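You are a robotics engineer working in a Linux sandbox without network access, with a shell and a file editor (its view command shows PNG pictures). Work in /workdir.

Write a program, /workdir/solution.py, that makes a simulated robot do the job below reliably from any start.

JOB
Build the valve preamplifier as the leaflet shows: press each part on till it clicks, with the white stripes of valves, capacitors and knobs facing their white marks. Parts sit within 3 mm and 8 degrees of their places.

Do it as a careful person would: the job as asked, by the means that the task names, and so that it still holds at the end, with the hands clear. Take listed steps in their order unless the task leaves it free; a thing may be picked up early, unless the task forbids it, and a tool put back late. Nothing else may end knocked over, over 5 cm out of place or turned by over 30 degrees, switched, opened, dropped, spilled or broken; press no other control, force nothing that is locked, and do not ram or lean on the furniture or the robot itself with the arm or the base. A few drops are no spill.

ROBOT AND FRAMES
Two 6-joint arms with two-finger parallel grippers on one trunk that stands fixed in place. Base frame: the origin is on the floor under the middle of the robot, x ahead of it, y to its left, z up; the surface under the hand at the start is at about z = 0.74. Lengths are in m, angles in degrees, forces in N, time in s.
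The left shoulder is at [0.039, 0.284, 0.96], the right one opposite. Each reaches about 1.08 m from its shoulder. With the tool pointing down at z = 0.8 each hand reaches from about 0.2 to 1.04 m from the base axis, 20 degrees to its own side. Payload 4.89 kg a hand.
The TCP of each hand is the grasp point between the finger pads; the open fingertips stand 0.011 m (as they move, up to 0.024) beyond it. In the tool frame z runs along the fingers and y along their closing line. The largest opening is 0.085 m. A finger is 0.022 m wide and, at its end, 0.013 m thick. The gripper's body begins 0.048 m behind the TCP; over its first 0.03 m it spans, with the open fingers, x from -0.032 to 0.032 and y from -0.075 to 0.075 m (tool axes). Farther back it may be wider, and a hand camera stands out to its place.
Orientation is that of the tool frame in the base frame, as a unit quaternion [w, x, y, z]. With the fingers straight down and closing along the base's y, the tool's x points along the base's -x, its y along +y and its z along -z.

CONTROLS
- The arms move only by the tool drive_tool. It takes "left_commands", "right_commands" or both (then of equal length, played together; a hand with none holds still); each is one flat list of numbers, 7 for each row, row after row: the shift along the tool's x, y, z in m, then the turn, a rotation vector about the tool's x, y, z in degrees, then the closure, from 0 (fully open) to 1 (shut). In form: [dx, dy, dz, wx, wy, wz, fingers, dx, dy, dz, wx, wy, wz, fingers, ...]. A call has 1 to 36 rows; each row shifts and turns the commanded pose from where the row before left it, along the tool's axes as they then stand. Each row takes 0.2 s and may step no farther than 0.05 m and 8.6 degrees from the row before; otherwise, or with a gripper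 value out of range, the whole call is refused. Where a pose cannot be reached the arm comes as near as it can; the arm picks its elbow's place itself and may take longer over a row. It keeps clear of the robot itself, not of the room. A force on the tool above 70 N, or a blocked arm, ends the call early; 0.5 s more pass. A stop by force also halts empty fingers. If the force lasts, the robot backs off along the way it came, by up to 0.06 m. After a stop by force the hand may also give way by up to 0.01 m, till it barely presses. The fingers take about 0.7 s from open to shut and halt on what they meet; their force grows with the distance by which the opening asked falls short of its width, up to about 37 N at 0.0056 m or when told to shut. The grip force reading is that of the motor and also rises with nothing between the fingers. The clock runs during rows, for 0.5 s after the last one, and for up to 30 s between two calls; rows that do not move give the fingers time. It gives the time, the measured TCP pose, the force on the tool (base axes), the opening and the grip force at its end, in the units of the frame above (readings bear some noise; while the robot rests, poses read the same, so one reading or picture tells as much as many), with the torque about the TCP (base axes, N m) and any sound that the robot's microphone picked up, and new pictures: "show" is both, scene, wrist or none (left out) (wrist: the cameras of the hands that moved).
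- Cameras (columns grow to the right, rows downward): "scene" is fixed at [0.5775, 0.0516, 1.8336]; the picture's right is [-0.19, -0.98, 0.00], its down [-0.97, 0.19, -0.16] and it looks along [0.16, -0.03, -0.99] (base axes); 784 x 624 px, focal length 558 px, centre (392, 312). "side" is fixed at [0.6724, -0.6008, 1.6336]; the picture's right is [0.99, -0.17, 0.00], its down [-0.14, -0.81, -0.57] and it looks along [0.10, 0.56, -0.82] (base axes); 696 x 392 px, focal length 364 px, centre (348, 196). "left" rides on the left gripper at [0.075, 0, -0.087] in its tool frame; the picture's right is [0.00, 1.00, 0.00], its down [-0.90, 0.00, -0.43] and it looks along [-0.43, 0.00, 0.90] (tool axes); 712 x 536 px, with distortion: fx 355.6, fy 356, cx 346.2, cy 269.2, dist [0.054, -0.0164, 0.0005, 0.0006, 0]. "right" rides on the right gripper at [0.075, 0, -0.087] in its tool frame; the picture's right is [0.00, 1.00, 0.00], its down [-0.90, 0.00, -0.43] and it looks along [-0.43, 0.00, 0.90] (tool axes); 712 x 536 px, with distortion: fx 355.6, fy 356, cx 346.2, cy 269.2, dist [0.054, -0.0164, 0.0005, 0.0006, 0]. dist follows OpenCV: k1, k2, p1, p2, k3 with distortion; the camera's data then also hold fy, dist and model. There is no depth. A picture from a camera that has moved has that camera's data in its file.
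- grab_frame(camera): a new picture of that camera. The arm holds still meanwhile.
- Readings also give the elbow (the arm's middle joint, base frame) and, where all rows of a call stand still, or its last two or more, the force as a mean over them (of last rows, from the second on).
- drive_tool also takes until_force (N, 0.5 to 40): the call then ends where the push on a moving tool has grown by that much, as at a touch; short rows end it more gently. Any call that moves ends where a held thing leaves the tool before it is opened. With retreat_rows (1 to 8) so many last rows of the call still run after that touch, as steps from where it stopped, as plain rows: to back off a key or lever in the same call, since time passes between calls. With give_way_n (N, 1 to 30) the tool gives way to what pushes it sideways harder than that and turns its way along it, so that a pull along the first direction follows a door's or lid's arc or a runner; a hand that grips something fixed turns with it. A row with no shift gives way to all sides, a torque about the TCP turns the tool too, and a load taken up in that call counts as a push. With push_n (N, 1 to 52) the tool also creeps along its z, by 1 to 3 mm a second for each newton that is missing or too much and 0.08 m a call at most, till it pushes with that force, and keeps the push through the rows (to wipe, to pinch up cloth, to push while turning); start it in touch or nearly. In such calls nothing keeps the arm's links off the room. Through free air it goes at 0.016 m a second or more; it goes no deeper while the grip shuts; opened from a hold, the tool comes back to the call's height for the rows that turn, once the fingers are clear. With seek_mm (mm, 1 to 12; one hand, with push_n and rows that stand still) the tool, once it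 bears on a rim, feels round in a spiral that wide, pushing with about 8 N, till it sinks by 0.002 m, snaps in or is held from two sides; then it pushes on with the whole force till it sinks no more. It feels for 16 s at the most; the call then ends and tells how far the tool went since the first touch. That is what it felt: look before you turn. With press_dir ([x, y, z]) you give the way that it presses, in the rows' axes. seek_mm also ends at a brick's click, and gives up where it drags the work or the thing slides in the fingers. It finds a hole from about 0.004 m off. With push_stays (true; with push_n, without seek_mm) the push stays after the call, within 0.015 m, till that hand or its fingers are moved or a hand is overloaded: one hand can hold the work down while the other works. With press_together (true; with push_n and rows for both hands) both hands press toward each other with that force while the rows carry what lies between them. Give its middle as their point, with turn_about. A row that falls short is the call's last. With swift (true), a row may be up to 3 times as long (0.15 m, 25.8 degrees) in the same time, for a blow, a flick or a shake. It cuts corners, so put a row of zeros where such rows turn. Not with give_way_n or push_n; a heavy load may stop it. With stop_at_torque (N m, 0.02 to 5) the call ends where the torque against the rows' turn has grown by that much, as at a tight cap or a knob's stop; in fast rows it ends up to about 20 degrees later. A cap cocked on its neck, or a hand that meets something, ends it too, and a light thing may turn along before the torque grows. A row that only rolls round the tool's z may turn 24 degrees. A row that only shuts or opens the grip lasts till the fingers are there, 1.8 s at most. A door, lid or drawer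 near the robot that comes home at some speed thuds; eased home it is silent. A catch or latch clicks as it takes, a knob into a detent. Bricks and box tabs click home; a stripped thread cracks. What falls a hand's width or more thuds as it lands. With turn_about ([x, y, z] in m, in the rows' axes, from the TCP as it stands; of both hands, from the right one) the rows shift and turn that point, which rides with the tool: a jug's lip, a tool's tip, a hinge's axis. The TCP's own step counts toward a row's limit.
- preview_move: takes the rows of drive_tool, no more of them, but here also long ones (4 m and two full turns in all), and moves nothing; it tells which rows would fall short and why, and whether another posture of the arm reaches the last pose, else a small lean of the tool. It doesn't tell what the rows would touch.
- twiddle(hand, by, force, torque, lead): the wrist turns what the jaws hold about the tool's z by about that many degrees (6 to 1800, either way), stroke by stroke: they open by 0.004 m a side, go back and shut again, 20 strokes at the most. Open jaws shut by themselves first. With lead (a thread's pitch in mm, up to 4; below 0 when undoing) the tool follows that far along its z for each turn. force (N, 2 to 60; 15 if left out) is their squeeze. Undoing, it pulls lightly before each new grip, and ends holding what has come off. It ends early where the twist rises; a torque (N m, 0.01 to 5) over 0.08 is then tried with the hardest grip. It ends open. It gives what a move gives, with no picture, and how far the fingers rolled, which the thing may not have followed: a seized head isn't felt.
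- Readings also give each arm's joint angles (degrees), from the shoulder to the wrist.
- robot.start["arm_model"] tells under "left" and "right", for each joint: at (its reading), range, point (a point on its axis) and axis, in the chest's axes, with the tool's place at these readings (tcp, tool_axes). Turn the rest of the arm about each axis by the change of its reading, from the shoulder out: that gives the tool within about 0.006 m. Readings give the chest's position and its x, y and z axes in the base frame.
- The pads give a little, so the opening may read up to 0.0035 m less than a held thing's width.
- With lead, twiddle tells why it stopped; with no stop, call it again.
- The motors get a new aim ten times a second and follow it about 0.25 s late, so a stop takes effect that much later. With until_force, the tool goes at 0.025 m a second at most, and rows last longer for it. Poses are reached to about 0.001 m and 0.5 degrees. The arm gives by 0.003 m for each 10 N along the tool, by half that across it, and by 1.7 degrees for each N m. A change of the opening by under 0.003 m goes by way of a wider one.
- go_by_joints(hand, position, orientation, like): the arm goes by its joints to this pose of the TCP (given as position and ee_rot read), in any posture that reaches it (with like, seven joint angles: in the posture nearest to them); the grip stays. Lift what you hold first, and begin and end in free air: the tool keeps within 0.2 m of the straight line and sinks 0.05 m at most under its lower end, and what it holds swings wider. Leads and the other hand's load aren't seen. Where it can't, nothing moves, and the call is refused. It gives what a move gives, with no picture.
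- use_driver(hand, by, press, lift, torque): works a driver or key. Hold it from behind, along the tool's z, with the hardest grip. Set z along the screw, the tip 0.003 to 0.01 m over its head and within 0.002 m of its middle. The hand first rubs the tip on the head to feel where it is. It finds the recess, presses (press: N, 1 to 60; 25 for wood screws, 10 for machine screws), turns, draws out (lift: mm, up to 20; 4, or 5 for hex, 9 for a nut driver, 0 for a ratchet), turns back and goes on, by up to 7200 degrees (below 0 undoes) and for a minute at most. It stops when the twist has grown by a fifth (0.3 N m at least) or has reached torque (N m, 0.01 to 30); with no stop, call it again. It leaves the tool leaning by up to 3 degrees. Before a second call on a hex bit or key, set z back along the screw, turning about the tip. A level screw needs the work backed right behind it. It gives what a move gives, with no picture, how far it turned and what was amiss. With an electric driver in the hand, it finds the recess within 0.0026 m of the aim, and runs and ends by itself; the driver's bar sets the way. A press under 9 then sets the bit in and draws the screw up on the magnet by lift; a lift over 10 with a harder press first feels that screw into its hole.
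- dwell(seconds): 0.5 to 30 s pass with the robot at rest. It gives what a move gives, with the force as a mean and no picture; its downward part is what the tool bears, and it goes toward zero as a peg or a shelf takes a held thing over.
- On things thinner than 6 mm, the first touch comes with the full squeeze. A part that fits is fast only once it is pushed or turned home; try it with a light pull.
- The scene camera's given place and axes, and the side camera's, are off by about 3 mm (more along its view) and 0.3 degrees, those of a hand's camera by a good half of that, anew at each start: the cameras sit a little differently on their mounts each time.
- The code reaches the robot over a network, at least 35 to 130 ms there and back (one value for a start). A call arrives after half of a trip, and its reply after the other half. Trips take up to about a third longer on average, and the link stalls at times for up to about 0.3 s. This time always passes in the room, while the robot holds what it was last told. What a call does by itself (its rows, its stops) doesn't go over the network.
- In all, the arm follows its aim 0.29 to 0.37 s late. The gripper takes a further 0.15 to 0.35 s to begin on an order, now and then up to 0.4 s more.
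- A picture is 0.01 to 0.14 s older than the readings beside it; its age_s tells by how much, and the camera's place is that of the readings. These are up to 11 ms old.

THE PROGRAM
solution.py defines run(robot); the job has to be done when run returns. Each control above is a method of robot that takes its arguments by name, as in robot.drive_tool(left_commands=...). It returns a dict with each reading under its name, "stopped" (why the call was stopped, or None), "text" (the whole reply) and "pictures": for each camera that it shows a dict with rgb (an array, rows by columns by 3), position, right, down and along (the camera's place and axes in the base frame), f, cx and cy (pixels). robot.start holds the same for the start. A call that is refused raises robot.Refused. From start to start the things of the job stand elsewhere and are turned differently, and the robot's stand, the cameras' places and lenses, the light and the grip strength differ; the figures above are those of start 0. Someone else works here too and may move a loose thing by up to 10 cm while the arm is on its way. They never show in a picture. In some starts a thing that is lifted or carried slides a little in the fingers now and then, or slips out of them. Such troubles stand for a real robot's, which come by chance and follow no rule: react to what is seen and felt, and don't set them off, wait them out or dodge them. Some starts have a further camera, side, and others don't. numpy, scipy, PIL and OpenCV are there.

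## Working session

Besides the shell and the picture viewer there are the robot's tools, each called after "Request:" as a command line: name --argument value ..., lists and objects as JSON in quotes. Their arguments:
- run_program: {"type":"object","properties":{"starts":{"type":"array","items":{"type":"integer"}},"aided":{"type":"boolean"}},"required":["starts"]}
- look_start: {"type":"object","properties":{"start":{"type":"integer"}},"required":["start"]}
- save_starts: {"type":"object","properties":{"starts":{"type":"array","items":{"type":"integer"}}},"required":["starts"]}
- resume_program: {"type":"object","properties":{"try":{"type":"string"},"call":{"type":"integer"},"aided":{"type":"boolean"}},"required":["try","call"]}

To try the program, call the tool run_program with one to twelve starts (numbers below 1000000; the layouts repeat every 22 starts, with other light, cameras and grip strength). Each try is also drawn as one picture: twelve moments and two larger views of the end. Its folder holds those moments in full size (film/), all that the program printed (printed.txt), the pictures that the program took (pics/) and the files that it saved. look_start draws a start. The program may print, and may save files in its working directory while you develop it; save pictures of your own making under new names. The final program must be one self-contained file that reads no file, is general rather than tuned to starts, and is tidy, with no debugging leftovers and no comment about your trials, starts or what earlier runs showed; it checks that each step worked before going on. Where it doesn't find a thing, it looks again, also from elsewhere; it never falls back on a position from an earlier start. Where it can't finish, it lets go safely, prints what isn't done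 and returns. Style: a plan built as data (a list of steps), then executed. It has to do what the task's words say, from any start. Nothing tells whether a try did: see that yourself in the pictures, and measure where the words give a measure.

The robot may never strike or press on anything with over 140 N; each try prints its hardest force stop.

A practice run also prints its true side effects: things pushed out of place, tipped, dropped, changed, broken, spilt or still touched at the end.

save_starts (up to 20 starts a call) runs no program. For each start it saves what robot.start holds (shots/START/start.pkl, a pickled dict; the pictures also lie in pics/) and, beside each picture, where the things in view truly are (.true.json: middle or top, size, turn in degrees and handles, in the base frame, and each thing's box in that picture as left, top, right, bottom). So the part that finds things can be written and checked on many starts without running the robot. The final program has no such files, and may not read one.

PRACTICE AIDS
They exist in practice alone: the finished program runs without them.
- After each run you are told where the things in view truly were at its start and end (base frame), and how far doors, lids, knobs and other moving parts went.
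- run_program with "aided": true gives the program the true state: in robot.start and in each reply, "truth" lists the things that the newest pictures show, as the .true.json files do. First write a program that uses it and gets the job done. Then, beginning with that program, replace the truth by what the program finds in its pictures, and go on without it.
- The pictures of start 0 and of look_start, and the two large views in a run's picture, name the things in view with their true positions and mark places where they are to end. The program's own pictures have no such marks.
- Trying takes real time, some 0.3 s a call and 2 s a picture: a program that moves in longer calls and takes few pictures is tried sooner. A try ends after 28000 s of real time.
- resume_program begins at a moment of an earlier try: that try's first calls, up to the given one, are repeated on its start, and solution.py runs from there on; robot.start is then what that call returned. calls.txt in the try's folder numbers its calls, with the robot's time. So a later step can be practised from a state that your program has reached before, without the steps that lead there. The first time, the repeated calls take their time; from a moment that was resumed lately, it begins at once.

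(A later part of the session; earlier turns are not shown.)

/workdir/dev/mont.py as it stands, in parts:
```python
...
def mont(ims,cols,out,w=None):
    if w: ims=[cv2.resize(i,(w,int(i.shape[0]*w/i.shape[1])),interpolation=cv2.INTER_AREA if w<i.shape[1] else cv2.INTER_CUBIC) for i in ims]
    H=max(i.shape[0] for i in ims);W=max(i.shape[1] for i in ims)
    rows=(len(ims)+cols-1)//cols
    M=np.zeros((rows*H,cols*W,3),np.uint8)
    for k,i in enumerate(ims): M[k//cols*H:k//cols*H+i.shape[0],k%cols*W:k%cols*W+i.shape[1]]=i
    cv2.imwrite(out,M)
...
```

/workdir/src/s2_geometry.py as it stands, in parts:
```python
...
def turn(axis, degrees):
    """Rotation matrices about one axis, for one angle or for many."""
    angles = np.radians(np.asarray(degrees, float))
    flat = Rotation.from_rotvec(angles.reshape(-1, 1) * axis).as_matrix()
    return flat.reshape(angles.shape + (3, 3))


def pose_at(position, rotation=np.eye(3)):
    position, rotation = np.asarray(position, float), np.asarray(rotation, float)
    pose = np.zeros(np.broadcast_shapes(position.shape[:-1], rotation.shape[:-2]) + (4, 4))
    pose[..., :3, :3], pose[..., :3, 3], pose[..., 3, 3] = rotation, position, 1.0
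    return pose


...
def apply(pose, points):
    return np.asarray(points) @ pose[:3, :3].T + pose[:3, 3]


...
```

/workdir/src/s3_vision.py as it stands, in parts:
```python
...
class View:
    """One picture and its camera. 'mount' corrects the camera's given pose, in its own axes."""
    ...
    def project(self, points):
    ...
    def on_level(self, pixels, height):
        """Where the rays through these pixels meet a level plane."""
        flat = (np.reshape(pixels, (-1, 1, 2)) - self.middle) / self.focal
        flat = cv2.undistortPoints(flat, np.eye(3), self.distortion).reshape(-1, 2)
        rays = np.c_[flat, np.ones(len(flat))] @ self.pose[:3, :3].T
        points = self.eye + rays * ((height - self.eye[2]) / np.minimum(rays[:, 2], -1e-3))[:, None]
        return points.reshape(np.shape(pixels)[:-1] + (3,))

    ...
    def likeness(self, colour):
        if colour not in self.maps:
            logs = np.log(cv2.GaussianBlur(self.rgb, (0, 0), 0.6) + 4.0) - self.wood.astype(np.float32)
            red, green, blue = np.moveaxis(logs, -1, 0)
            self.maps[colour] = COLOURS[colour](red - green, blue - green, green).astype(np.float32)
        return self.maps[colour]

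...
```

```bash
cd /workdir && cat dev/xlib.py dev/xch.py dev/x4.py dev/cam.py dev/mont.py; ls runs runs/007_start8 shots/0 shots/0/pics; cat shots/0/pics/000_scene.true.json | head -c 3000
```

```text
import numpy as np, pickle, time
from scipy.spatial.transform import Rotation as Rot
def quat_R(q): return Rot.from_quat([q[1],q[2],q[3],q[0]]).as_matrix()
def Rz(d): return Rot.from_euler('z',d,degrees=True).as_matrix()
def Ry(d): return Rot.from_euler('y',d,degrees=True).as_matrix()
def Rx(d): return Rot.from_euler('x',d,degrees=True).as_matrix()
DOWN=np.diag([-1.,1,-1])
CAM=np.array([0.075,0,-0.087]); ALONG=np.array([-0.4307,0,0.9025])
class X:
    def __init__(s,robot):
        s.r=robot; s.last=robot.start; s.grip={'left':0.,'right':0.}; s.n=0
        for h in s.grip: s.grip[h]=0. if s.last[h+'_width']>0.08 else 1.
    def pose(s,h): return np.array(s.last[h+'_position']),quat_R(s.last[h+'_ee_rot'])
    def rows(s,h,p,R,grip=None,step=0.04,turn=8.,nmin=1):
        p0,R0=s.pose(h)
        if R is None: R=R0
        rv=Rot.from_matrix(R0.T@R).as_rotvec(degrees=True)
        n=max(nmin,int(np.ceil(np.linalg.norm(p-p0)/step)),int(np.ceil(np.linalg.norm(rv)/turn)))
        out=[];Rc=R0
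        if grip is not None: s.grip[h]=grip
        for i in range(n):
            out.append(list(Rc.T@(p-p0)/n)+list(rv/n)+[s.grip[h]])
            Rc=Rc@Rot.from_rotvec(rv/n,degrees=True).as_matrix()
        return out
    def drive(s,h,rows,**k):
        for i in range(0,len(rows),36):
            s.last=s.r.drive_tool(**{h+'_commands':[float(v) for r in rows[i:i+36] for v in r]},**k)
            if s.last['stopped']: print('STOP',s.last['stopped']); break
        return s.last
    def move(s,h,p,R=None,grip=None,step=0.04,turn=8.,nmin=1,**k):
        p=np.array(p,float)
        return s.drive(h,s.rows(h,p,R,grip,step,turn,nmin),**k)
    def still(s,h,n=1,grip=None,**k):
        if grip is not None: s.grip[h]=grip
        return s.drive(h,[[0]*6+[s.grip[h]]]*n,**k)
    def snap(s,c):
        r=s.r.grab_frame(camera=c); return r
    def look(s,h,target,R,dist):
        p=np.array(target)-R@ALONG*dist-R@CAM
        s.move(h,p,R); 
        print('look',np.round(p,4),s.last[h+'_position'],s.last[h+'_joint angles'])
        return s.snap(h)
import cv2
from scipy.optimize import least_squares
def project(c,P):
    d=P-c['position']; x=d@c['right']; y=d@c['down']; z=d@c['along']
    x=x/z;y=y/z
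    if 'dist' in c:
        k1,k2,p1,p2,k3=c['dist']; r=x*x+y*y; g=1+r*(k1+r*(k2+r*k3))
        x,y=x*g+2*p1*x*y+p2*(r+2*x*x),y*g+p1*(r+2*y*y)+2*p2*x*y
    return np.stack([c['cx']+c['f']*x,c['cy']+c.get('fy',c['f'])*y],-1)
def rect(c,o,ex,ey,xr,yr,res):
    xs=np.arange(xr[0],xr[1],res);ys=np.arange(yr[0],yr[1],res)
    P=o+xs[None,:,None]*np.array(ex)+ys[:,None,None]*np.array(ey)
    uv=project(c,P).astype(np.float32)
    return cv2.remap(np.ascontiguousarray(c['rgb'][...,::-1]),uv[...,0]-0.5,uv[...,1]-0.5,cv2.INTER_CUBIC)
FE=[]
for sx in (-.112,-.040,.040,.112):
    for a in (-135,-108,-81,-54,-27,27,54,81,108,135): FE.append(('dot',sx+.021*np.sin(np.radians(a)),-.0539+.021*np.cos(np.radians(a)),.055))
    FE.append(('mark',sx,-.0296,.0553))
for sx in (-.058,0,.058):
    FE.append(('mark',sx,.0244,.0553))
    for dx,dy in ((.007,0),(-.007,0),(0,.0055),(0,-.0085)): FE.append(('hole',sx+dx,.0539+dy,.0685))
X0=np.array([f[1:] for f in FE])
def cams(m,p):
    q=dict(p); B=np.stack([p['right'],p['down'],p['along']],1); q['position']=p['position']+B@m[:3]; B=B@Rot.from_rotvec(m[3:6]).as_matrix()
    q['right'],q['down'],q['along']=B.T; return q
def W(ch,X): return np.array(X)@Rz(ch[2]).T+[ch[0],ch[1],0.74]
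def calib(views,ch,m=np.zeros(6),fixm=False):
    for it in range(3):
        obs=[]
        for v,p in enumerate(views):
            c=cams(m,p); R=Rz(ch[2])
            for k,f in enumerate(FE):
                P=W(ch,X0[k]); uv=project(c,P)
                if not(8<uv[0]<704 and 8<uv[1]<528) or (uv[1]>315 and not 225<uv[0]<465) or uv[1]>505: continue
                r={'dot':.0045,'hole':.0042,'mark':.009}[f[0]]; res=.0002
                im=rect(c,P,R[:,0],R[:,1],(-r,r+1e-9),(-r,r+1e-9),res); g=im.mean(-1) if f[0]!='hole' else im.max(-1).astype(float)
                bg=np.median(g); d=(g-bg) if f[0]=='mark' else bg-g
                if d.max()<15: continue
                n,lab,st,cen=cv2.connectedComponentsWithStats((d>0.5*d.max()).astype(np.uint8))
                j=1+np.argmax(st[1:,4]); a=st[j,4]*.04
                if st[j,0]==0 or st[j,1]==0 or st[j,0]+st[j,2]==g.shape[1] or st[j,1]+st[j,3]==g.shape[0]: continue
                if not {'dot':1.5<a<9,'hole':4<a<20,'mark':30<a<60}[f[0]]: continue
                o=cen[j]*res-r; obs.append((v,k,*project(c,P+R[:,0]*o[0]+R[:,1]*o[1]),a))
        obs=np.array(obs); vi=obs[:,0].astype(int);ki=obs[:,1].astype(int); m0=m.copy()
        def resf(z):
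            out=np.zeros((len(obs),2))
            for v in range(len(views)): out[vi==v]=project(cams(z[:6],views[v]),W(z[6:],X0[ki[vi==v]]))-obs[vi==v,2:4]
            return np.r_[out.ravel(),(z[:6]-m0)*1e6 if fixm else z[:6]*200]
        s=least_squares(resf,np.r_[m,ch],loss='soft_l1',f_scale=.3,x_scale=np.r_[[1e-3]*8,.1]); m=s.x[:6];ch=s.x[6:]
    print('calib',len(obs),np.median(np.abs(s.fun)).round(2),(m[:3]*1e3).round(2),np.degrees(m[3:]).round(2),ch.round(4))
    return m,ch
def qmove(x,h,p,R,grip=None,**k):
    p0,R0=x.pose(h); q0=ik(h,p0,R0); q1=ik(h,np.array(p,float),R)
    assert q1[2]>5,('unreachable',p,q1)
    n=int(np.ceil(max(np.abs(q1-q0).sum()/8,np.linalg.norm(p-p0)/.035,1)))
    P,RR=fk(h,q0+np.linspace(0,1,n+1)[:,None]*(q1-q0))
    if grip is not None: x.grip[h]=grip
    rows=[list(RR[i].T@(P[i+1]-P[i]))+list(Rot.from_matrix(RR[i].T@RR[i+1]).as_rotvec(degrees=True))+[x.grip[h]] for i in range(n)]
    return x.drive(h,rows,**k)
def viewpose(t,R,d): return np.array(t)-R@ALONG*d-R@CAM
def clos(w): return float(np.clip(1-w/0.0853,0,1))
class X2(X):
    def __init__(s,robot):
        X.__init__(s,robot); s.cmd={h:X.pose(s,h) for h in SIDE}
    def meas(s,h): return X.pose(s,h)
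    def pose(s,h): return s.cmd[h]
    def drive(s,h,rows,**k):
        for i in range(0,len(rows),36):
            s.last=s.r.drive_tool(**{h+'_commands':[float(v) for r in rows[i:i+36] for v in r]},**k)
            p,R=s.cmd[h]
            for r in rows[i:i+36]: p=p+R@np.array(r[:3]); R=R@Rot.from_rotvec(r[3:6],degrees=True).as_matrix()
            pm,Rm=s.meas(h); far=np.linalg.norm(p-s.cmd[h][0])
            s.cmd[h]=(p,R)
            if s.last['stopped'] or 'push_n' in k or far>0.05: s.cmd[h]=(pm,Rm)
            if s.last['stopped']: print('STOP',s.last['stopped'][:150]); break
        return s.last
def run(robot):
    x=X2(robot); D=[]; H=['right']; t0=time.time()
    def snap(c,tag):
        r=x.snap(c); D.append((tag,r['pictures'][c],{k:v for k,v in x.last.items() if k not in('pictures','truth','text','arm_model')},r.get('truth'))); return r['pictures'][c]
    def pr(tag,ref=None):
        h=H[0]; l=x.last; p,R=x.meas(h)
        print(tag,'' if ref is None else ((p-ref)*1e3).round(1),'e',((p-x.cmd[h][0])*1e3).round(1),Rot.from_matrix(R@x.cmd[h][1].T).as_rotvec(degrees=True).round(1),l[h+'_width'],l[h+'_contact_force'],(l['stopped'] or '')[:400 if 'seek' in tag else 8],l.get('heard',''),l['clock'])
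        if 'seek' in tag: print([ln for ln in l['text'].split('\n') if not ln.startswith(('left_','right_','chest','clock'))])
    def find(name,near):
        return min((t for t in robot.start['truth'] if t['name']==name),key=lambda t:np.hypot(t['centre'][0]-near[0],t['centre'][1]-near[1]))
    def show(tag,hand,other,pos):
        s=SIDE[other]; a=-75*s
        Rl=Rz(a)@DOWN@Ry(-64.5)
        qmove(x,hand,np.array(pos),Rz(a)@DOWN)
        cam=np.array(pos)+[0,0,-0.025]-Rz(a)@np.array([0.19,0,0]); qmove(x,other,cam-Rl@CAM,Rl)
        x.still(other); snap(other,tag+'_side0'); snap(hand,tag+'_own')
        qmove(x,hand,np.array(pos),Rz(a+90*s)@DOWN); x.still(other); snap(other,tag+'_side90')
        qmove(x,hand,np.array(pos),Rz(a+180*s)@DOWN@Ry(-50)); x.still(other); snap(other,tag+'_under')
        qmove(x,hand,np.array(pos),DOWN)
        qmove(x,other,np.array([0.55,0.35*s,1.05]),DOWN)
    def pick(p,Rg,w,tag):
        h=H[0]; qmove(x,h,p+[0,0,.1],Rg,grip=clos(w)); snap(h,'pre_'+tag)
        x.move(h,p,Rg); pr('down',p); x.still(h,grip=1.); pr('shut',p); x.move(h,p+[0,0,.14],Rg)
    def release(w):
        h=H[0]; x.still(h,grip=clos(w)); pr('open'); x.move(h,x.pose(h)[0]+[0,0,.1],None); pr('away')
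    h='right'
    c=find('preamp chassis',(0,0)); ch=np.array([c['centre'][0]-.002,c['centre'][1],c['yaw']])
    V=[]
    for yaw,tilt,d,loc in ((0,-5,.24,(0,0)),(110,0,.22,(0.05,-.02)),(-120,0,.22,(0.05,-.02))):
        R=Rz(yaw)@DOWN@Ry(tilt); qmove(x,h,viewpose(W(ch,[*loc,.055]),R,d),R);  V.append(snap(h,'cal'))
    m,ch=calib(V,ch)
    t=find('valve',(0.65,-0.05)); Rg=Rz((t['yaw']+270)%360-180)@DOWN
    pick(np.array([*t['centre'][:2],0.74+0.050]),Rg,.05,'valve')
    Rt=Rz(ch[2]+90)@DOWN; goal=W(ch,[0,.0539,.0685-.011+.050]); 
    qmove(x,h,goal+[0,0,.06],Rt); x.move(h,goal+[0,0,.013],Rt); pr('above',goal)
    x.still(h,push_n=20,seek_mm=5); pr('seek valve',goal); x.still(h); pr('after',goal)
    release(.045); snap(h,'valve_done')
    t=find('valve shield',(0.72,-0.39)); pick(np.array([*t['centre'][:2],0.74+0.066]),Rz(0)@DOWN,.06,'shield')
    show('shield',h,'left',[0.66,-0.05,0.98])
    Rt=Rz(ch[2]+180)@DOWN; goal=W(ch,[0,.0539,.055+.066])
    qmove(x,h,goal+[0,0,.1],Rt); snap(h,'shield_above')
    for z in (80,70,60,40,20,16,14,12,10,8,6,4,2,0,-2,-4,-6):
        x.move(h,goal+[0,0,z*1e-3],Rt); pr('shield %d'%z,goal)
        if x.last.get('heard') or x.last['right_contact_force'][2]>22: break
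    x.still(h); pr('still',goal); snap(h,'shield_in'); release(.06); snap(h,'shield_done')
    for name,near,sx,off in (('small knob',(0.64,-0.2),.040,0),('large knob',(0.665,-0.48),.112,.0025)):
        t=find(name,near); pick(np.array([*t['centre'][:2],0.74+0.028]),Rz((t['yaw']+270)%360-180)@DOWN,.055,name)
        if not off: show('knob',h,'left',[0.66,-0.05,0.98])
        Rt=Rz(ch[2]+90)@DOWN; goal=W(ch,[sx,-.0539,.055+.028])
        qmove(x,h,goal+[0,0,.1],Rt); snap(h,name+'_above')
        if off:
            x.move(h,goal+[off,0,.017],Rt); x.still(h,push_n=20,seek_mm=5); pr('seek knob',goal)
        else:
          for z in (18,14,12,10,8,6,4,2,0,-2,-4,-6):
            x.move(h,goal+[0,0,z*1e-3],Rt); pr('knob %d'%z,goal)
            if x.last.get('heard') or x.last['right_contact_force'][2]>22: break
        snap(h,name+'_in'); release(.05); snap(h,name+'_done')
    qmove(x,h,np.array([0.55,-0.4,1.05]),DOWN)
    h=H[0]='left'
    t=find('transformer',(0.93,0.27)); Rg=Rz(t['yaw']+180)@DOWN; p=np.array([*t['centre'][:2],0.74+0.05]); pick(p,Rg,.058,'T')
    show('T',h,'right',[0.66,0.05,0.98])
    Rt=Rz(ch[2]+180)@DOWN; goal=W(ch,[-.118,.0539,.0685-.011+.050])
    print(ik(h,goal+[0,0,.03],Rt))
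    qmove(x,h,goal+[0,0,.1],Rt@Ry(0)) if 0 else None
    qmove(x,h,goal+[0,0,.04],Rt); snap(h,'T_above'); x.move(h,goal+[0,0,.013],Rt); x.move(h,goal+[0,0,.013],Rt); pr('above',goal)
    x.move(h,goal+[0,0,-.008],Rt,step=.002,until_force=18); pr('T push',goal)
    if not x.last.get('heard'): x.still(h,push_n=22,seek_mm=4); pr('seek T',goal)
    snap(h,'T_in'); x.still(h,grip=clos(.05)); x.move(h,goal+[0,0,.045],Rt); qmove(x,h,np.array([.7,.1,1.0]),Rt); snap(h,'T_done')
    pickle.dump((D,m,ch),open('d.pkl','wb')); print('real',time.time()-t0)
    t=find('capacitor',(0.783,0.23)); R=Rz(-20)@DOWN; qmove(x,h,viewpose(t['centre'],R,.17),R); snap(h,'C_lying'); print(robot.start['truth'][9:11])
    pickle.dump((D,m,ch),open('d.pkl','wb'))
import numpy as np,cv2
def project(c,P):
    d=P-c['position']; x=d@c['right']; y=d@c['down']; z=d@c['along']
    x=x/z;y=y/z
    if 'dist' in c:
        k1,k2,p1,p2,k3=c['dist']; r=x*x+y*y; g=1+r*(k1+r*(k2+r*k3))
        x,y=x*g+2*p1*x*y+p2*(r+2*x*x),y*g+p1*(r+2*y*y)+2*p2*x*y
    return np.stack([c['cx']+c['f']*x,c['cy']+c.get('fy',c['f'])*y],-1)
def rect(c,o,ex,ey,xr,yr,res):
    xs=np.arange(xr[0],xr[1],res);ys=np.arange(yr[0],yr[1],res)
    P=o+xs[None,:,None]*np.array(ex)+ys[:,None,None]*np.array(ey)
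    uv=project(c,P).astype(np.float32)
    return cv2.remap(np.ascontiguousarray(c['rgb'][...,::-1]),uv[...,0]-0.5,uv[...,1]-0.5,cv2.INTER_CUBIC)
def grid(im,xr,yr,res,step=0.01,col=(0,255,0)):
    o=im.copy()
    for v in np.arange(np.ceil(xr[0]/step),xr[1]/step)*step:
        x=int(round((v-xr[0])/res)); cv2.line(o,(x,0),(x,o.shape[0]),col,1)
    for v in np.arange(np.ceil(yr[0]/step),yr[1]/step)*step:
        y=int(round((v-yr[0])/res)); cv2.line(o,(0,y),(o.shape[1],y),col,1)
    o=cv2.addWeighted(o,0.3,im,0.7,0)
    for v in np.arange(np.ceil(xr[0]/step/2),xr[1]/step/2)*step*2:
        cv2.putText(o,'%d'%round(v*1000),(int((v-xr[0])/res)-10,10),0,0.35,(255,0,255),1)
    for v in np.arange(np.ceil(yr[0]/step/2),yr[1]/step/2)*step*2:
        cv2.putText(o,'%d'%round(v*1000),(0,int((v-yr[0])/res)+4),0,0.35,(255,0,255),1)
    return o
import sys,cv2,numpy as np
def mont(ims,cols,out,w=None):
    if w: ims=[cv2.resize(i,(w,int(i.shape[0]*w/i.shape[1])),interpolation=cv2.INTER_AREA if w<i.shape[1] else cv2.INTER_CUBIC) for i in ims]
    H=max(i.shape[0] for i in ims);W=max(i.shape[1] for i in ims)
    rows=(len(ims)+cols-1)//cols
    M=np.zeros((rows*H,cols*W,3),np.uint8)
    for k,i in enumerate(ims): M[k//cols*H:k//cols*H+i.shape[0],k%cols*W:k%cols*W+i.shape[1]]=i
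    cv2.imwrite(out,M)
if __name__=='__main__':
    import glob
    d=sys.argv[1]; cols=int(sys.argv[2]); w=int(sys.argv[3])
    ims=[]
    for n in sys.argv[4:]:
        f=glob.glob(f'{d}/pics/{n}*.png')[0]
        i=cv2.imread(f); cv2.putText(i,n,(5,22),0,0.8,(255,255,255),2); ims.append(i)
    mont(ims,cols,'/workdir/v/o.png',w or None)
runs:
003_start0
004_start0
005_start8
006_start8
007_start8

runs/007_start8:
calls.txt
d.pkl
film
film.png
pics
printed.txt
solution.py

shots/0:
pics
start.pkl

shots/0/pics:
000_left.json
000_left.png
000_left.true.json
000_right.json
000_right.png
000_right.true.json
000_scene.json
000_scene.png
000_scene.true.json
000_side.json
000_side.png
000_side.true.json
{"time_s": 0.0, "things": [{"name": "preamp chassis", "centre": [0.809, -0.052, 0.774], "size": [0.3, 0.18, 0.069], "yaw": -90.0, "tilt": 0, "foot_top_z": [0.74, 0.809], "box": [338, 215, 508, 336]}, {"name": "valve", "centre": [0.658, 0.089, 0.78], "size": [0.03, 0.03, 0.081], "yaw": 4.0, "tilt": 0, "foot_top_z": [0.74, 0.821], "box": [357, 356, 374, 374]}, {"name": "valve shield", "centre": [0.959, -0.129, 0.774], "size": [0.044, 0.043, 0.068], "yaw": 29.0, "tilt": 0, "foot_top_z": [0.74, 0.808], "box": [432, 179, 457, 212]}, {"name": "valve", "centre": [0.627, 0.238, 0.78], "size": [0.03, 0.03, 0.081], "yaw": -76.0, "tilt": 0, "foot_top_z": [0.74, 0.821], "box": [280, 388, 301, 404]}, {"name": "valve shield", "centre": [0.821, -0.421, 0.774], "size": [0.044, 0.043, 0.068], "yaw": 77.0, "tilt": 0, "foot_top_z": [0.74, 0.808], "box": [587, 217, 622, 249]}, {"name": "valve", "centre": [0.987, 0.022, 0.78], "size": [0.03, 0.03, 0.081], "yaw": 98.0, "tilt": 0, "foot_top_z": [0.74, 0.821], "box": [359, 183, 375, 208]}, {"name": "valve shield", "centre": [0.793, -0.284, 0.774],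 "size": [0.044, 0.043, 0.068], "yaw": -43.0, "tilt": 0, "foot_top_z": [0.74, 0.808], "box": [524, 245, 556, 275]}, {"name": "transformer", "centre": [0.822, 0.392, 0.774], "size": [0.046, 0.038, 0.069], "yaw": -134.0, "tilt": 0, "foot_top_z": [0.74, 0.809], "box": [175, 295, 214, 328]}, {"name": "transformer", "centre": [1.016, 0.273, 0.774], "size": [0.046, 0.038, 0.069], "yaw": -116.0, "tilt": 0, "foot_top_z": [0.74, 0.809], "box": [224, 189, 258, 222]}, {"name": "capacitor", "centre": [0.801, 0.341, 0.754], "size": [0.027, 0.027, 0.053], "yaw": 106.0, "tilt": 90, "foot_top_z": [0.735, 0.772], "box": [215, 305, 236, 332]}, {"name": "capacitor", "centre": [0.771, 0.254, 0.771], "size": [0.027, 0.027, 0.053], "yaw": -61.0, "tilt": 0, "foot_top_z": [0.745, 0.798], "box": [261, 315, 279, 332]}, {"name": "large knob", "centre": [0.957, -0.233, 0.75], "size": [0.034, 0.034, 0.021], "yaw": 116.0, "tilt": 0, "foot_top_z": [0.74, 0.761], "box": [484, 182, 502, 201]}, {"name": "small knob", "centre": [0.686, 0.012, 0.75], "size": [0.026, 0.026, 0.021], "yaw": 82.0, "tilt": 0, "foot_top_z": [0.74, 0.761], "box": [395, 337, 409, 351]}, {"name": "small knob", "centre": [0.7, -0.357, 0.75], "size": [0.026, 0.026, 0.021], "yaw": 82.0, "tilt": 0, "foot_top_z": [0.74, 0.761], "box": [575, 294, 592, 308]}, {"name": "large knob", "centre": [0.641, -0.173, 0.75], "size": [0.034, 0.034, 0.021], "yaw": 81.0, "tilt": 0, "foot_top_z": [0.74, 0.761], "box": [490, 339, 509, 358]}, {"name": "valve board", "centre": [0.805, 0.217, 0.748], "size": [0.136, 0.276, 0.016], "yaw": -91.0, "tilt": 0, "foot_top_z": [0.74, 0.756], "box": [244, 232, 334, 381]}]}
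```

View /workdir/start0/pics/000_scene.png

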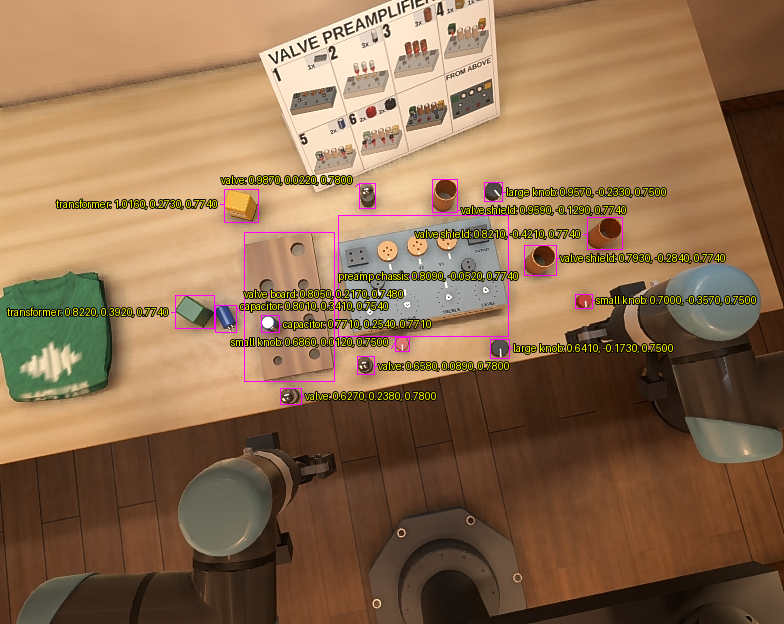

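```bash
cd /workdir && ls runs/007_start8/pics | grep png | tr '\n' ' '; python3 - <<'E'
import pickle,cv2,sys
sys.path.insert(0,'dev')
from mont import mont
D,m,ch=pickle.load(open('runs/007_start8/d.pkl','rb'))
print([d[0] for d in D]); print(m,ch)
pick=['cal','pre_valve','valve_done','shield_above','small knob_above','T_above']
ims=[]
for t in pick:
    for d in D:
        if d[0]==t: ims.append(d[1]['rgb'][...,::-1].copy()); break
mont(ims,3,'v/o.png',600)
E
```

```text
000_left.png 000_right.png 000_scene.png 000_side.png 002_right.png 005_right.png 008_right.png 011_right.png 023_right.png 026_right.png 035_left.png 036_right.png 040_left.png 044_left.png 051_right.png 070_right.png 074_right.png 077_right.png 086_left.png 087_right.png 090_left.png 094_left.png 099_right.png 110_right.png 113_right.png 116_right.png 122_right.png 125_right.png 129_right.png 132_left.png 141_right.png 142_left.png 145_right.png 149_right.png 154_left.png 158_left.png 163_left.png 165_left.png ['cal', 'cal', 'cal', 'pre_valve', 'valve_done', 'pre_shield', 'shield_side0', 'shield_own', 'shield_side90', 'shield_under', 'shield_above', 'shield_in', 'shield_done', 'pre_small knob', 'knob_side0', 'knob_own', 'knob_side90', 'knob_under', 'small knob_above', 'small knob_in', 'small knob_done', 'pre_large knob', 'large knob_above', 'large knob_in', 'large knob_done', 'pre_T', 'T_side0', 'T_own', 'T_side90', 'T_under', 'T_above', 'T_in', 'T_done', 'C_lying']
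[ 0.00199675  0.00033561 -0.00241521 -0.00356315  0.00039031 -0.00327054] [  0.78304593  -0.15584749 -87.6265485 ]
```

View /workdir/v/o.png

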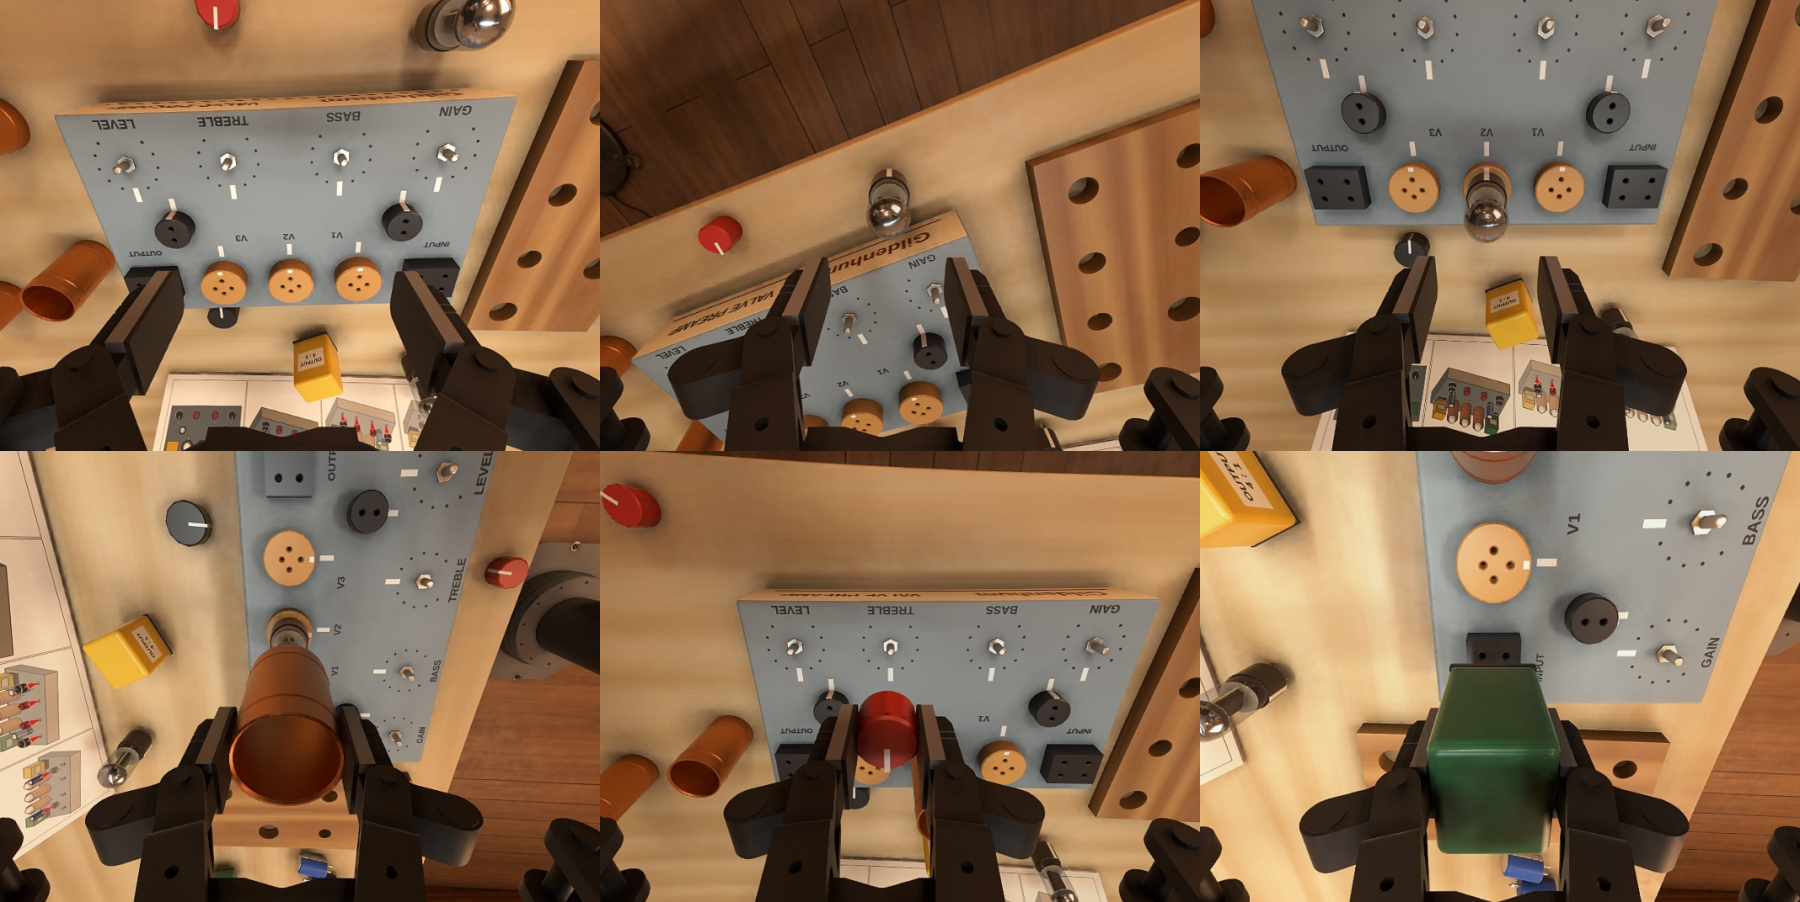

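```bash
cd /workdir && cat > dev/lib.py <<'E'
"""dev helper: loads src/*.py into one namespace"""
import glob,pickle,json,sys,types
import numpy as np
sys.path.insert(0,'/workdir/dev')
S=types.ModuleType('S'); sys.modules['S']=S
for f in sorted(glob.glob('/workdir/src/s*.py')):
    exec(compile(open(f).read(),f,'exec'),S.__dict__)
def start(n): return pickle.load(open(f'/workdir/shots/{n}/start.pkl','rb'))
def truth(n):
    out={}
    for f in glob.glob(f'/workdir/shots/{n}/pics/*.true.json'):
        for t in json.load(open(f))['things']: out[(t['name'],tuple(t['centre']))]=t
    return list(out.values())
E
python3 - <<'E'
import sys; sys.path.insert(0,'dev')
from lib import *
import cv2
from mont import mont
ims=[]
for n in (0,3,8,11,17,21):
    s=start(n); p=s['pictures']['scene']; v=S.View(p)
    m=(v.likeness('paper')*255).astype(np.uint8)
    ims.append(p['rgb'][...,::-1].copy())
    print(n,p['position'],p['f'],[t for t in truth(n) if 'leaf' in t['name'] or 'shirt' in t['name']], 'side' in s['pictures'])
mont(ims,3,'v/o.png',640)
E
```

```text
0 [0.5775 0.0516 1.8336] 557.9 [] True
3 [0.7503 0.1257 1.8647] 518.7 [] True
8 [ 0.619  -0.0917  1.8362] 757.2 [] True
11 [ 0.5009 -0.2175  2.1838] 857.2 [] True
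17 [ 0.5653 -0.1279  1.7972] 626.4 [] True
21 [0.5361 0.0849 1.8927] 731.0 [] True
```

View /workdir/v/o.png

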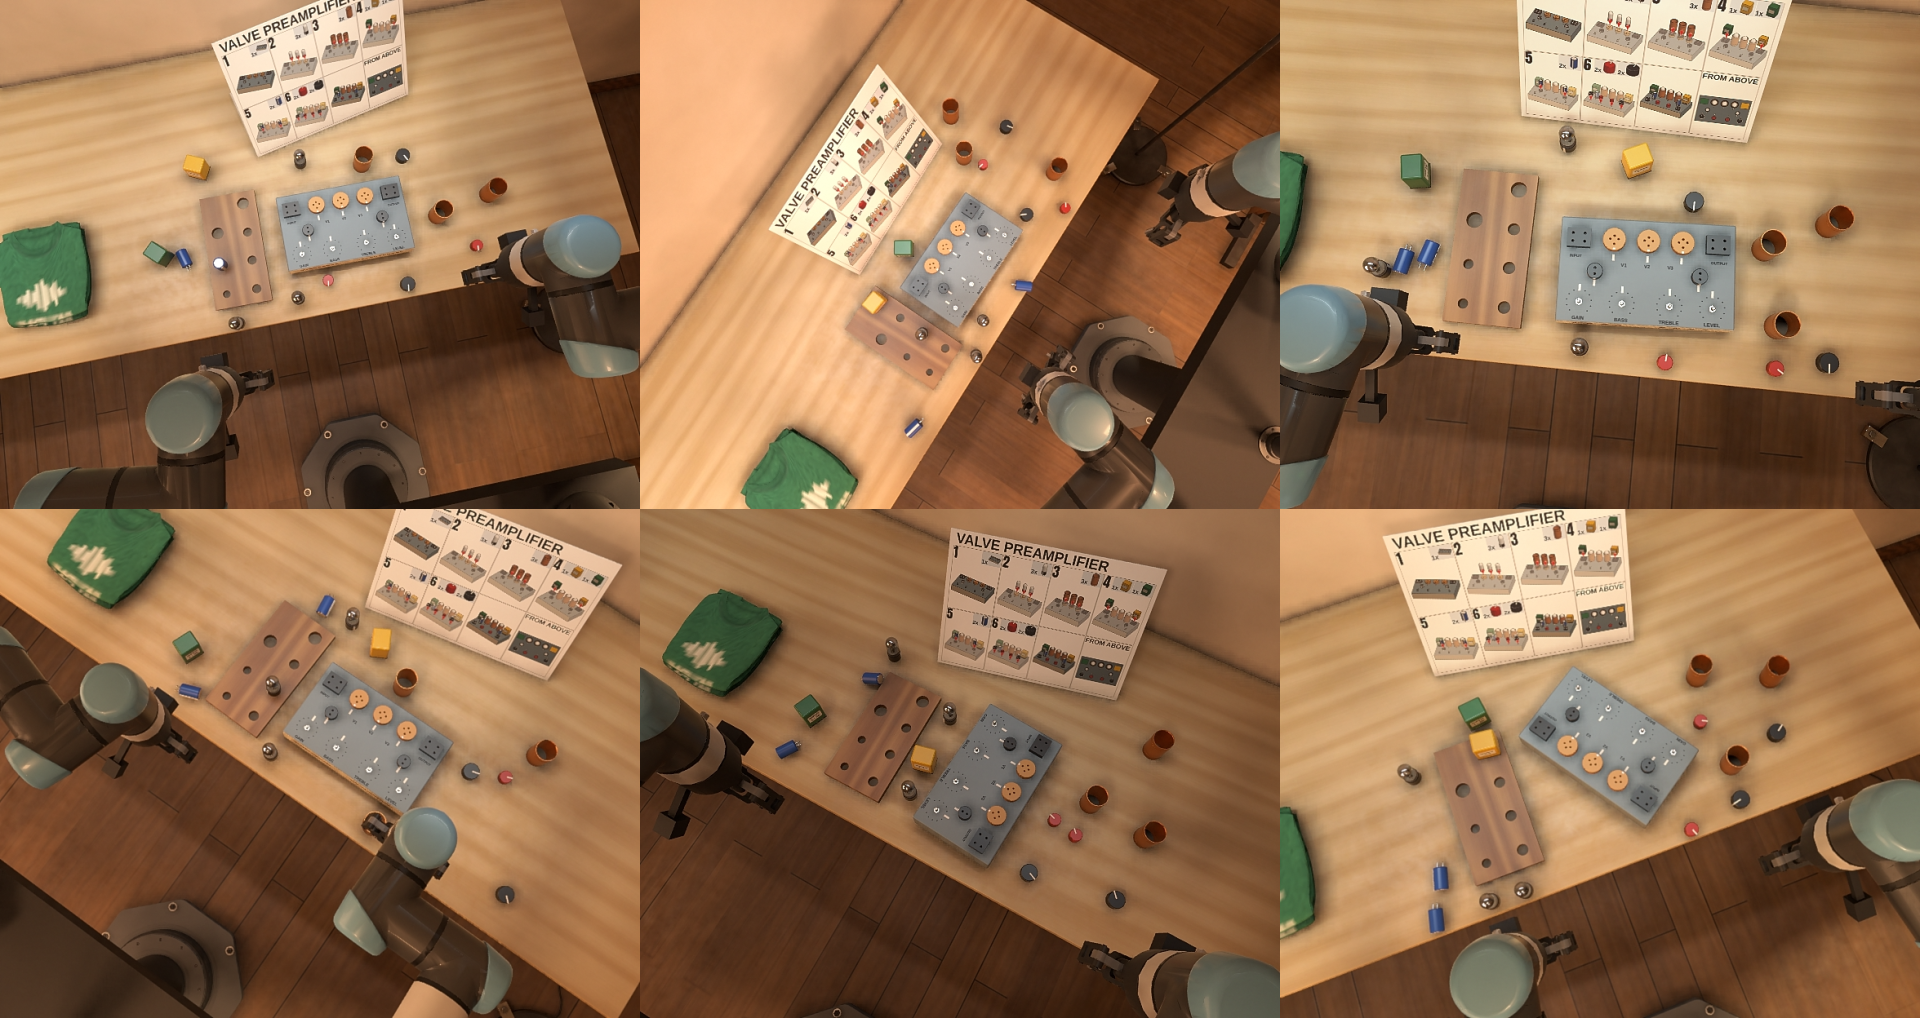

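```bash
cd /workdir && python3 - <<'E'
import sys; sys.path.insert(0,'dev')
from lib import *
import cv2
from scipy.optimize import least_squares
for n in range(40):
    s=start(n); p=s['pictures']['scene']; v=S.View(p)
    m=(v.likeness('paper')>0.5).astype(np.uint8)
    m=cv2.morphologyEx(m,cv2.MORPH_CLOSE,np.ones((7,7)))
    k,lab,st,cen=cv2.connectedComponentsWithStats(m); j=1+np.argmax(st[1:,4])
    hull=cv2.convexHull(np.argwhere(lab==j)[:,::-1].astype(np.int32))
    q=cv2.approxPolyDP(hull,6,True)[:,0].astype(float)
    if len(q)!=4 or (q<3).any() or (q>v.size-4).any(): print(n,'cut',len(q),st[j,4]); continue
    w=v.on_level(q,.74); o=np.argsort(w[:,0]); b=o[:2][np.argsort(-w[o[:2],1])]; t=o[2:][np.argsort(-w[o[2:],1])]
    q=q[[*b,*t]]
    def f(z):
        P=S.pose_at([z[0],z[1],.742],S.turn(S.Z,z[2])@S.turn(S.X,z[3]))
        return (v.project(S.apply(P,[[-z[4]/2,0,0],[z[4]/2,0,0],[-z[4]/2,z[5],0],[z[4]/2,z[5],0]]))-q).ravel()
    r=least_squares(f,[1.1,0,-90,60,.4,.3]); print(n,r.x.round(3),np.abs(r.fun).max().round(1))
E
```

```text
0 cut 5 28731
1 [ 1.0730e+00  2.8000e-02 -7.6482e+01  6.0905e+01  4.2200e-01  3.0200e-01] 0.5
2 cut 7 50449
3 cut 5 25223
4 cut 6 52736
5 cut 5 29885
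6 [ 1.0640e+00  2.6000e-02 -8.9596e+01  6.0314e+01  4.2100e-01  3.0200e-01] 0.3
7 cut 5 37154
8 cut 5 42152
9 cut 6 51876
10 cut 5 40393
11 cut 5 37264
12 cut 5 32250
13 cut 5 30530
14 cut 7 50266
15 [  1.061   0.096 -91.586  59.277   0.419   0.295] 0.4
16 cut 5 36183
17 [ 1.1310e+00  3.0000e-03 -7.5363e+01  6.0426e+01  4.1800e-01  2.9900e-01] 0.2
18 cut 4 35217
19 [ 1.06400e+00  6.00000e-03 -1.04481e+02  6.11830e+01  4.21000e-01
  3.00000e-01] 0.6
20 [  1.055   0.154 -90.97   59.888   0.42    0.3  ] 0.2
21 cut 5 43835
22 cut 4 31567
23 cut 5 43298
24 cut 7 49692
25 cut 5 37336
26 cut 6 47733
27 cut 6 39058
28 cut 5 37111
29 cut 7 41527
30 cut 6 51471
31 cut 7 50776
32 cut 6 43497
33 cut 5 35436
34 cut 5 35105
35 cut 5 49731
36 cut 5 38262
37 cut 5 28615
38 cut 5 36062
39 [ 1.1370e+00 -1.0000e-03 -7.6123e+01  6.0348e+01  4.1800e-01  3.0200e-01] 0.6
```

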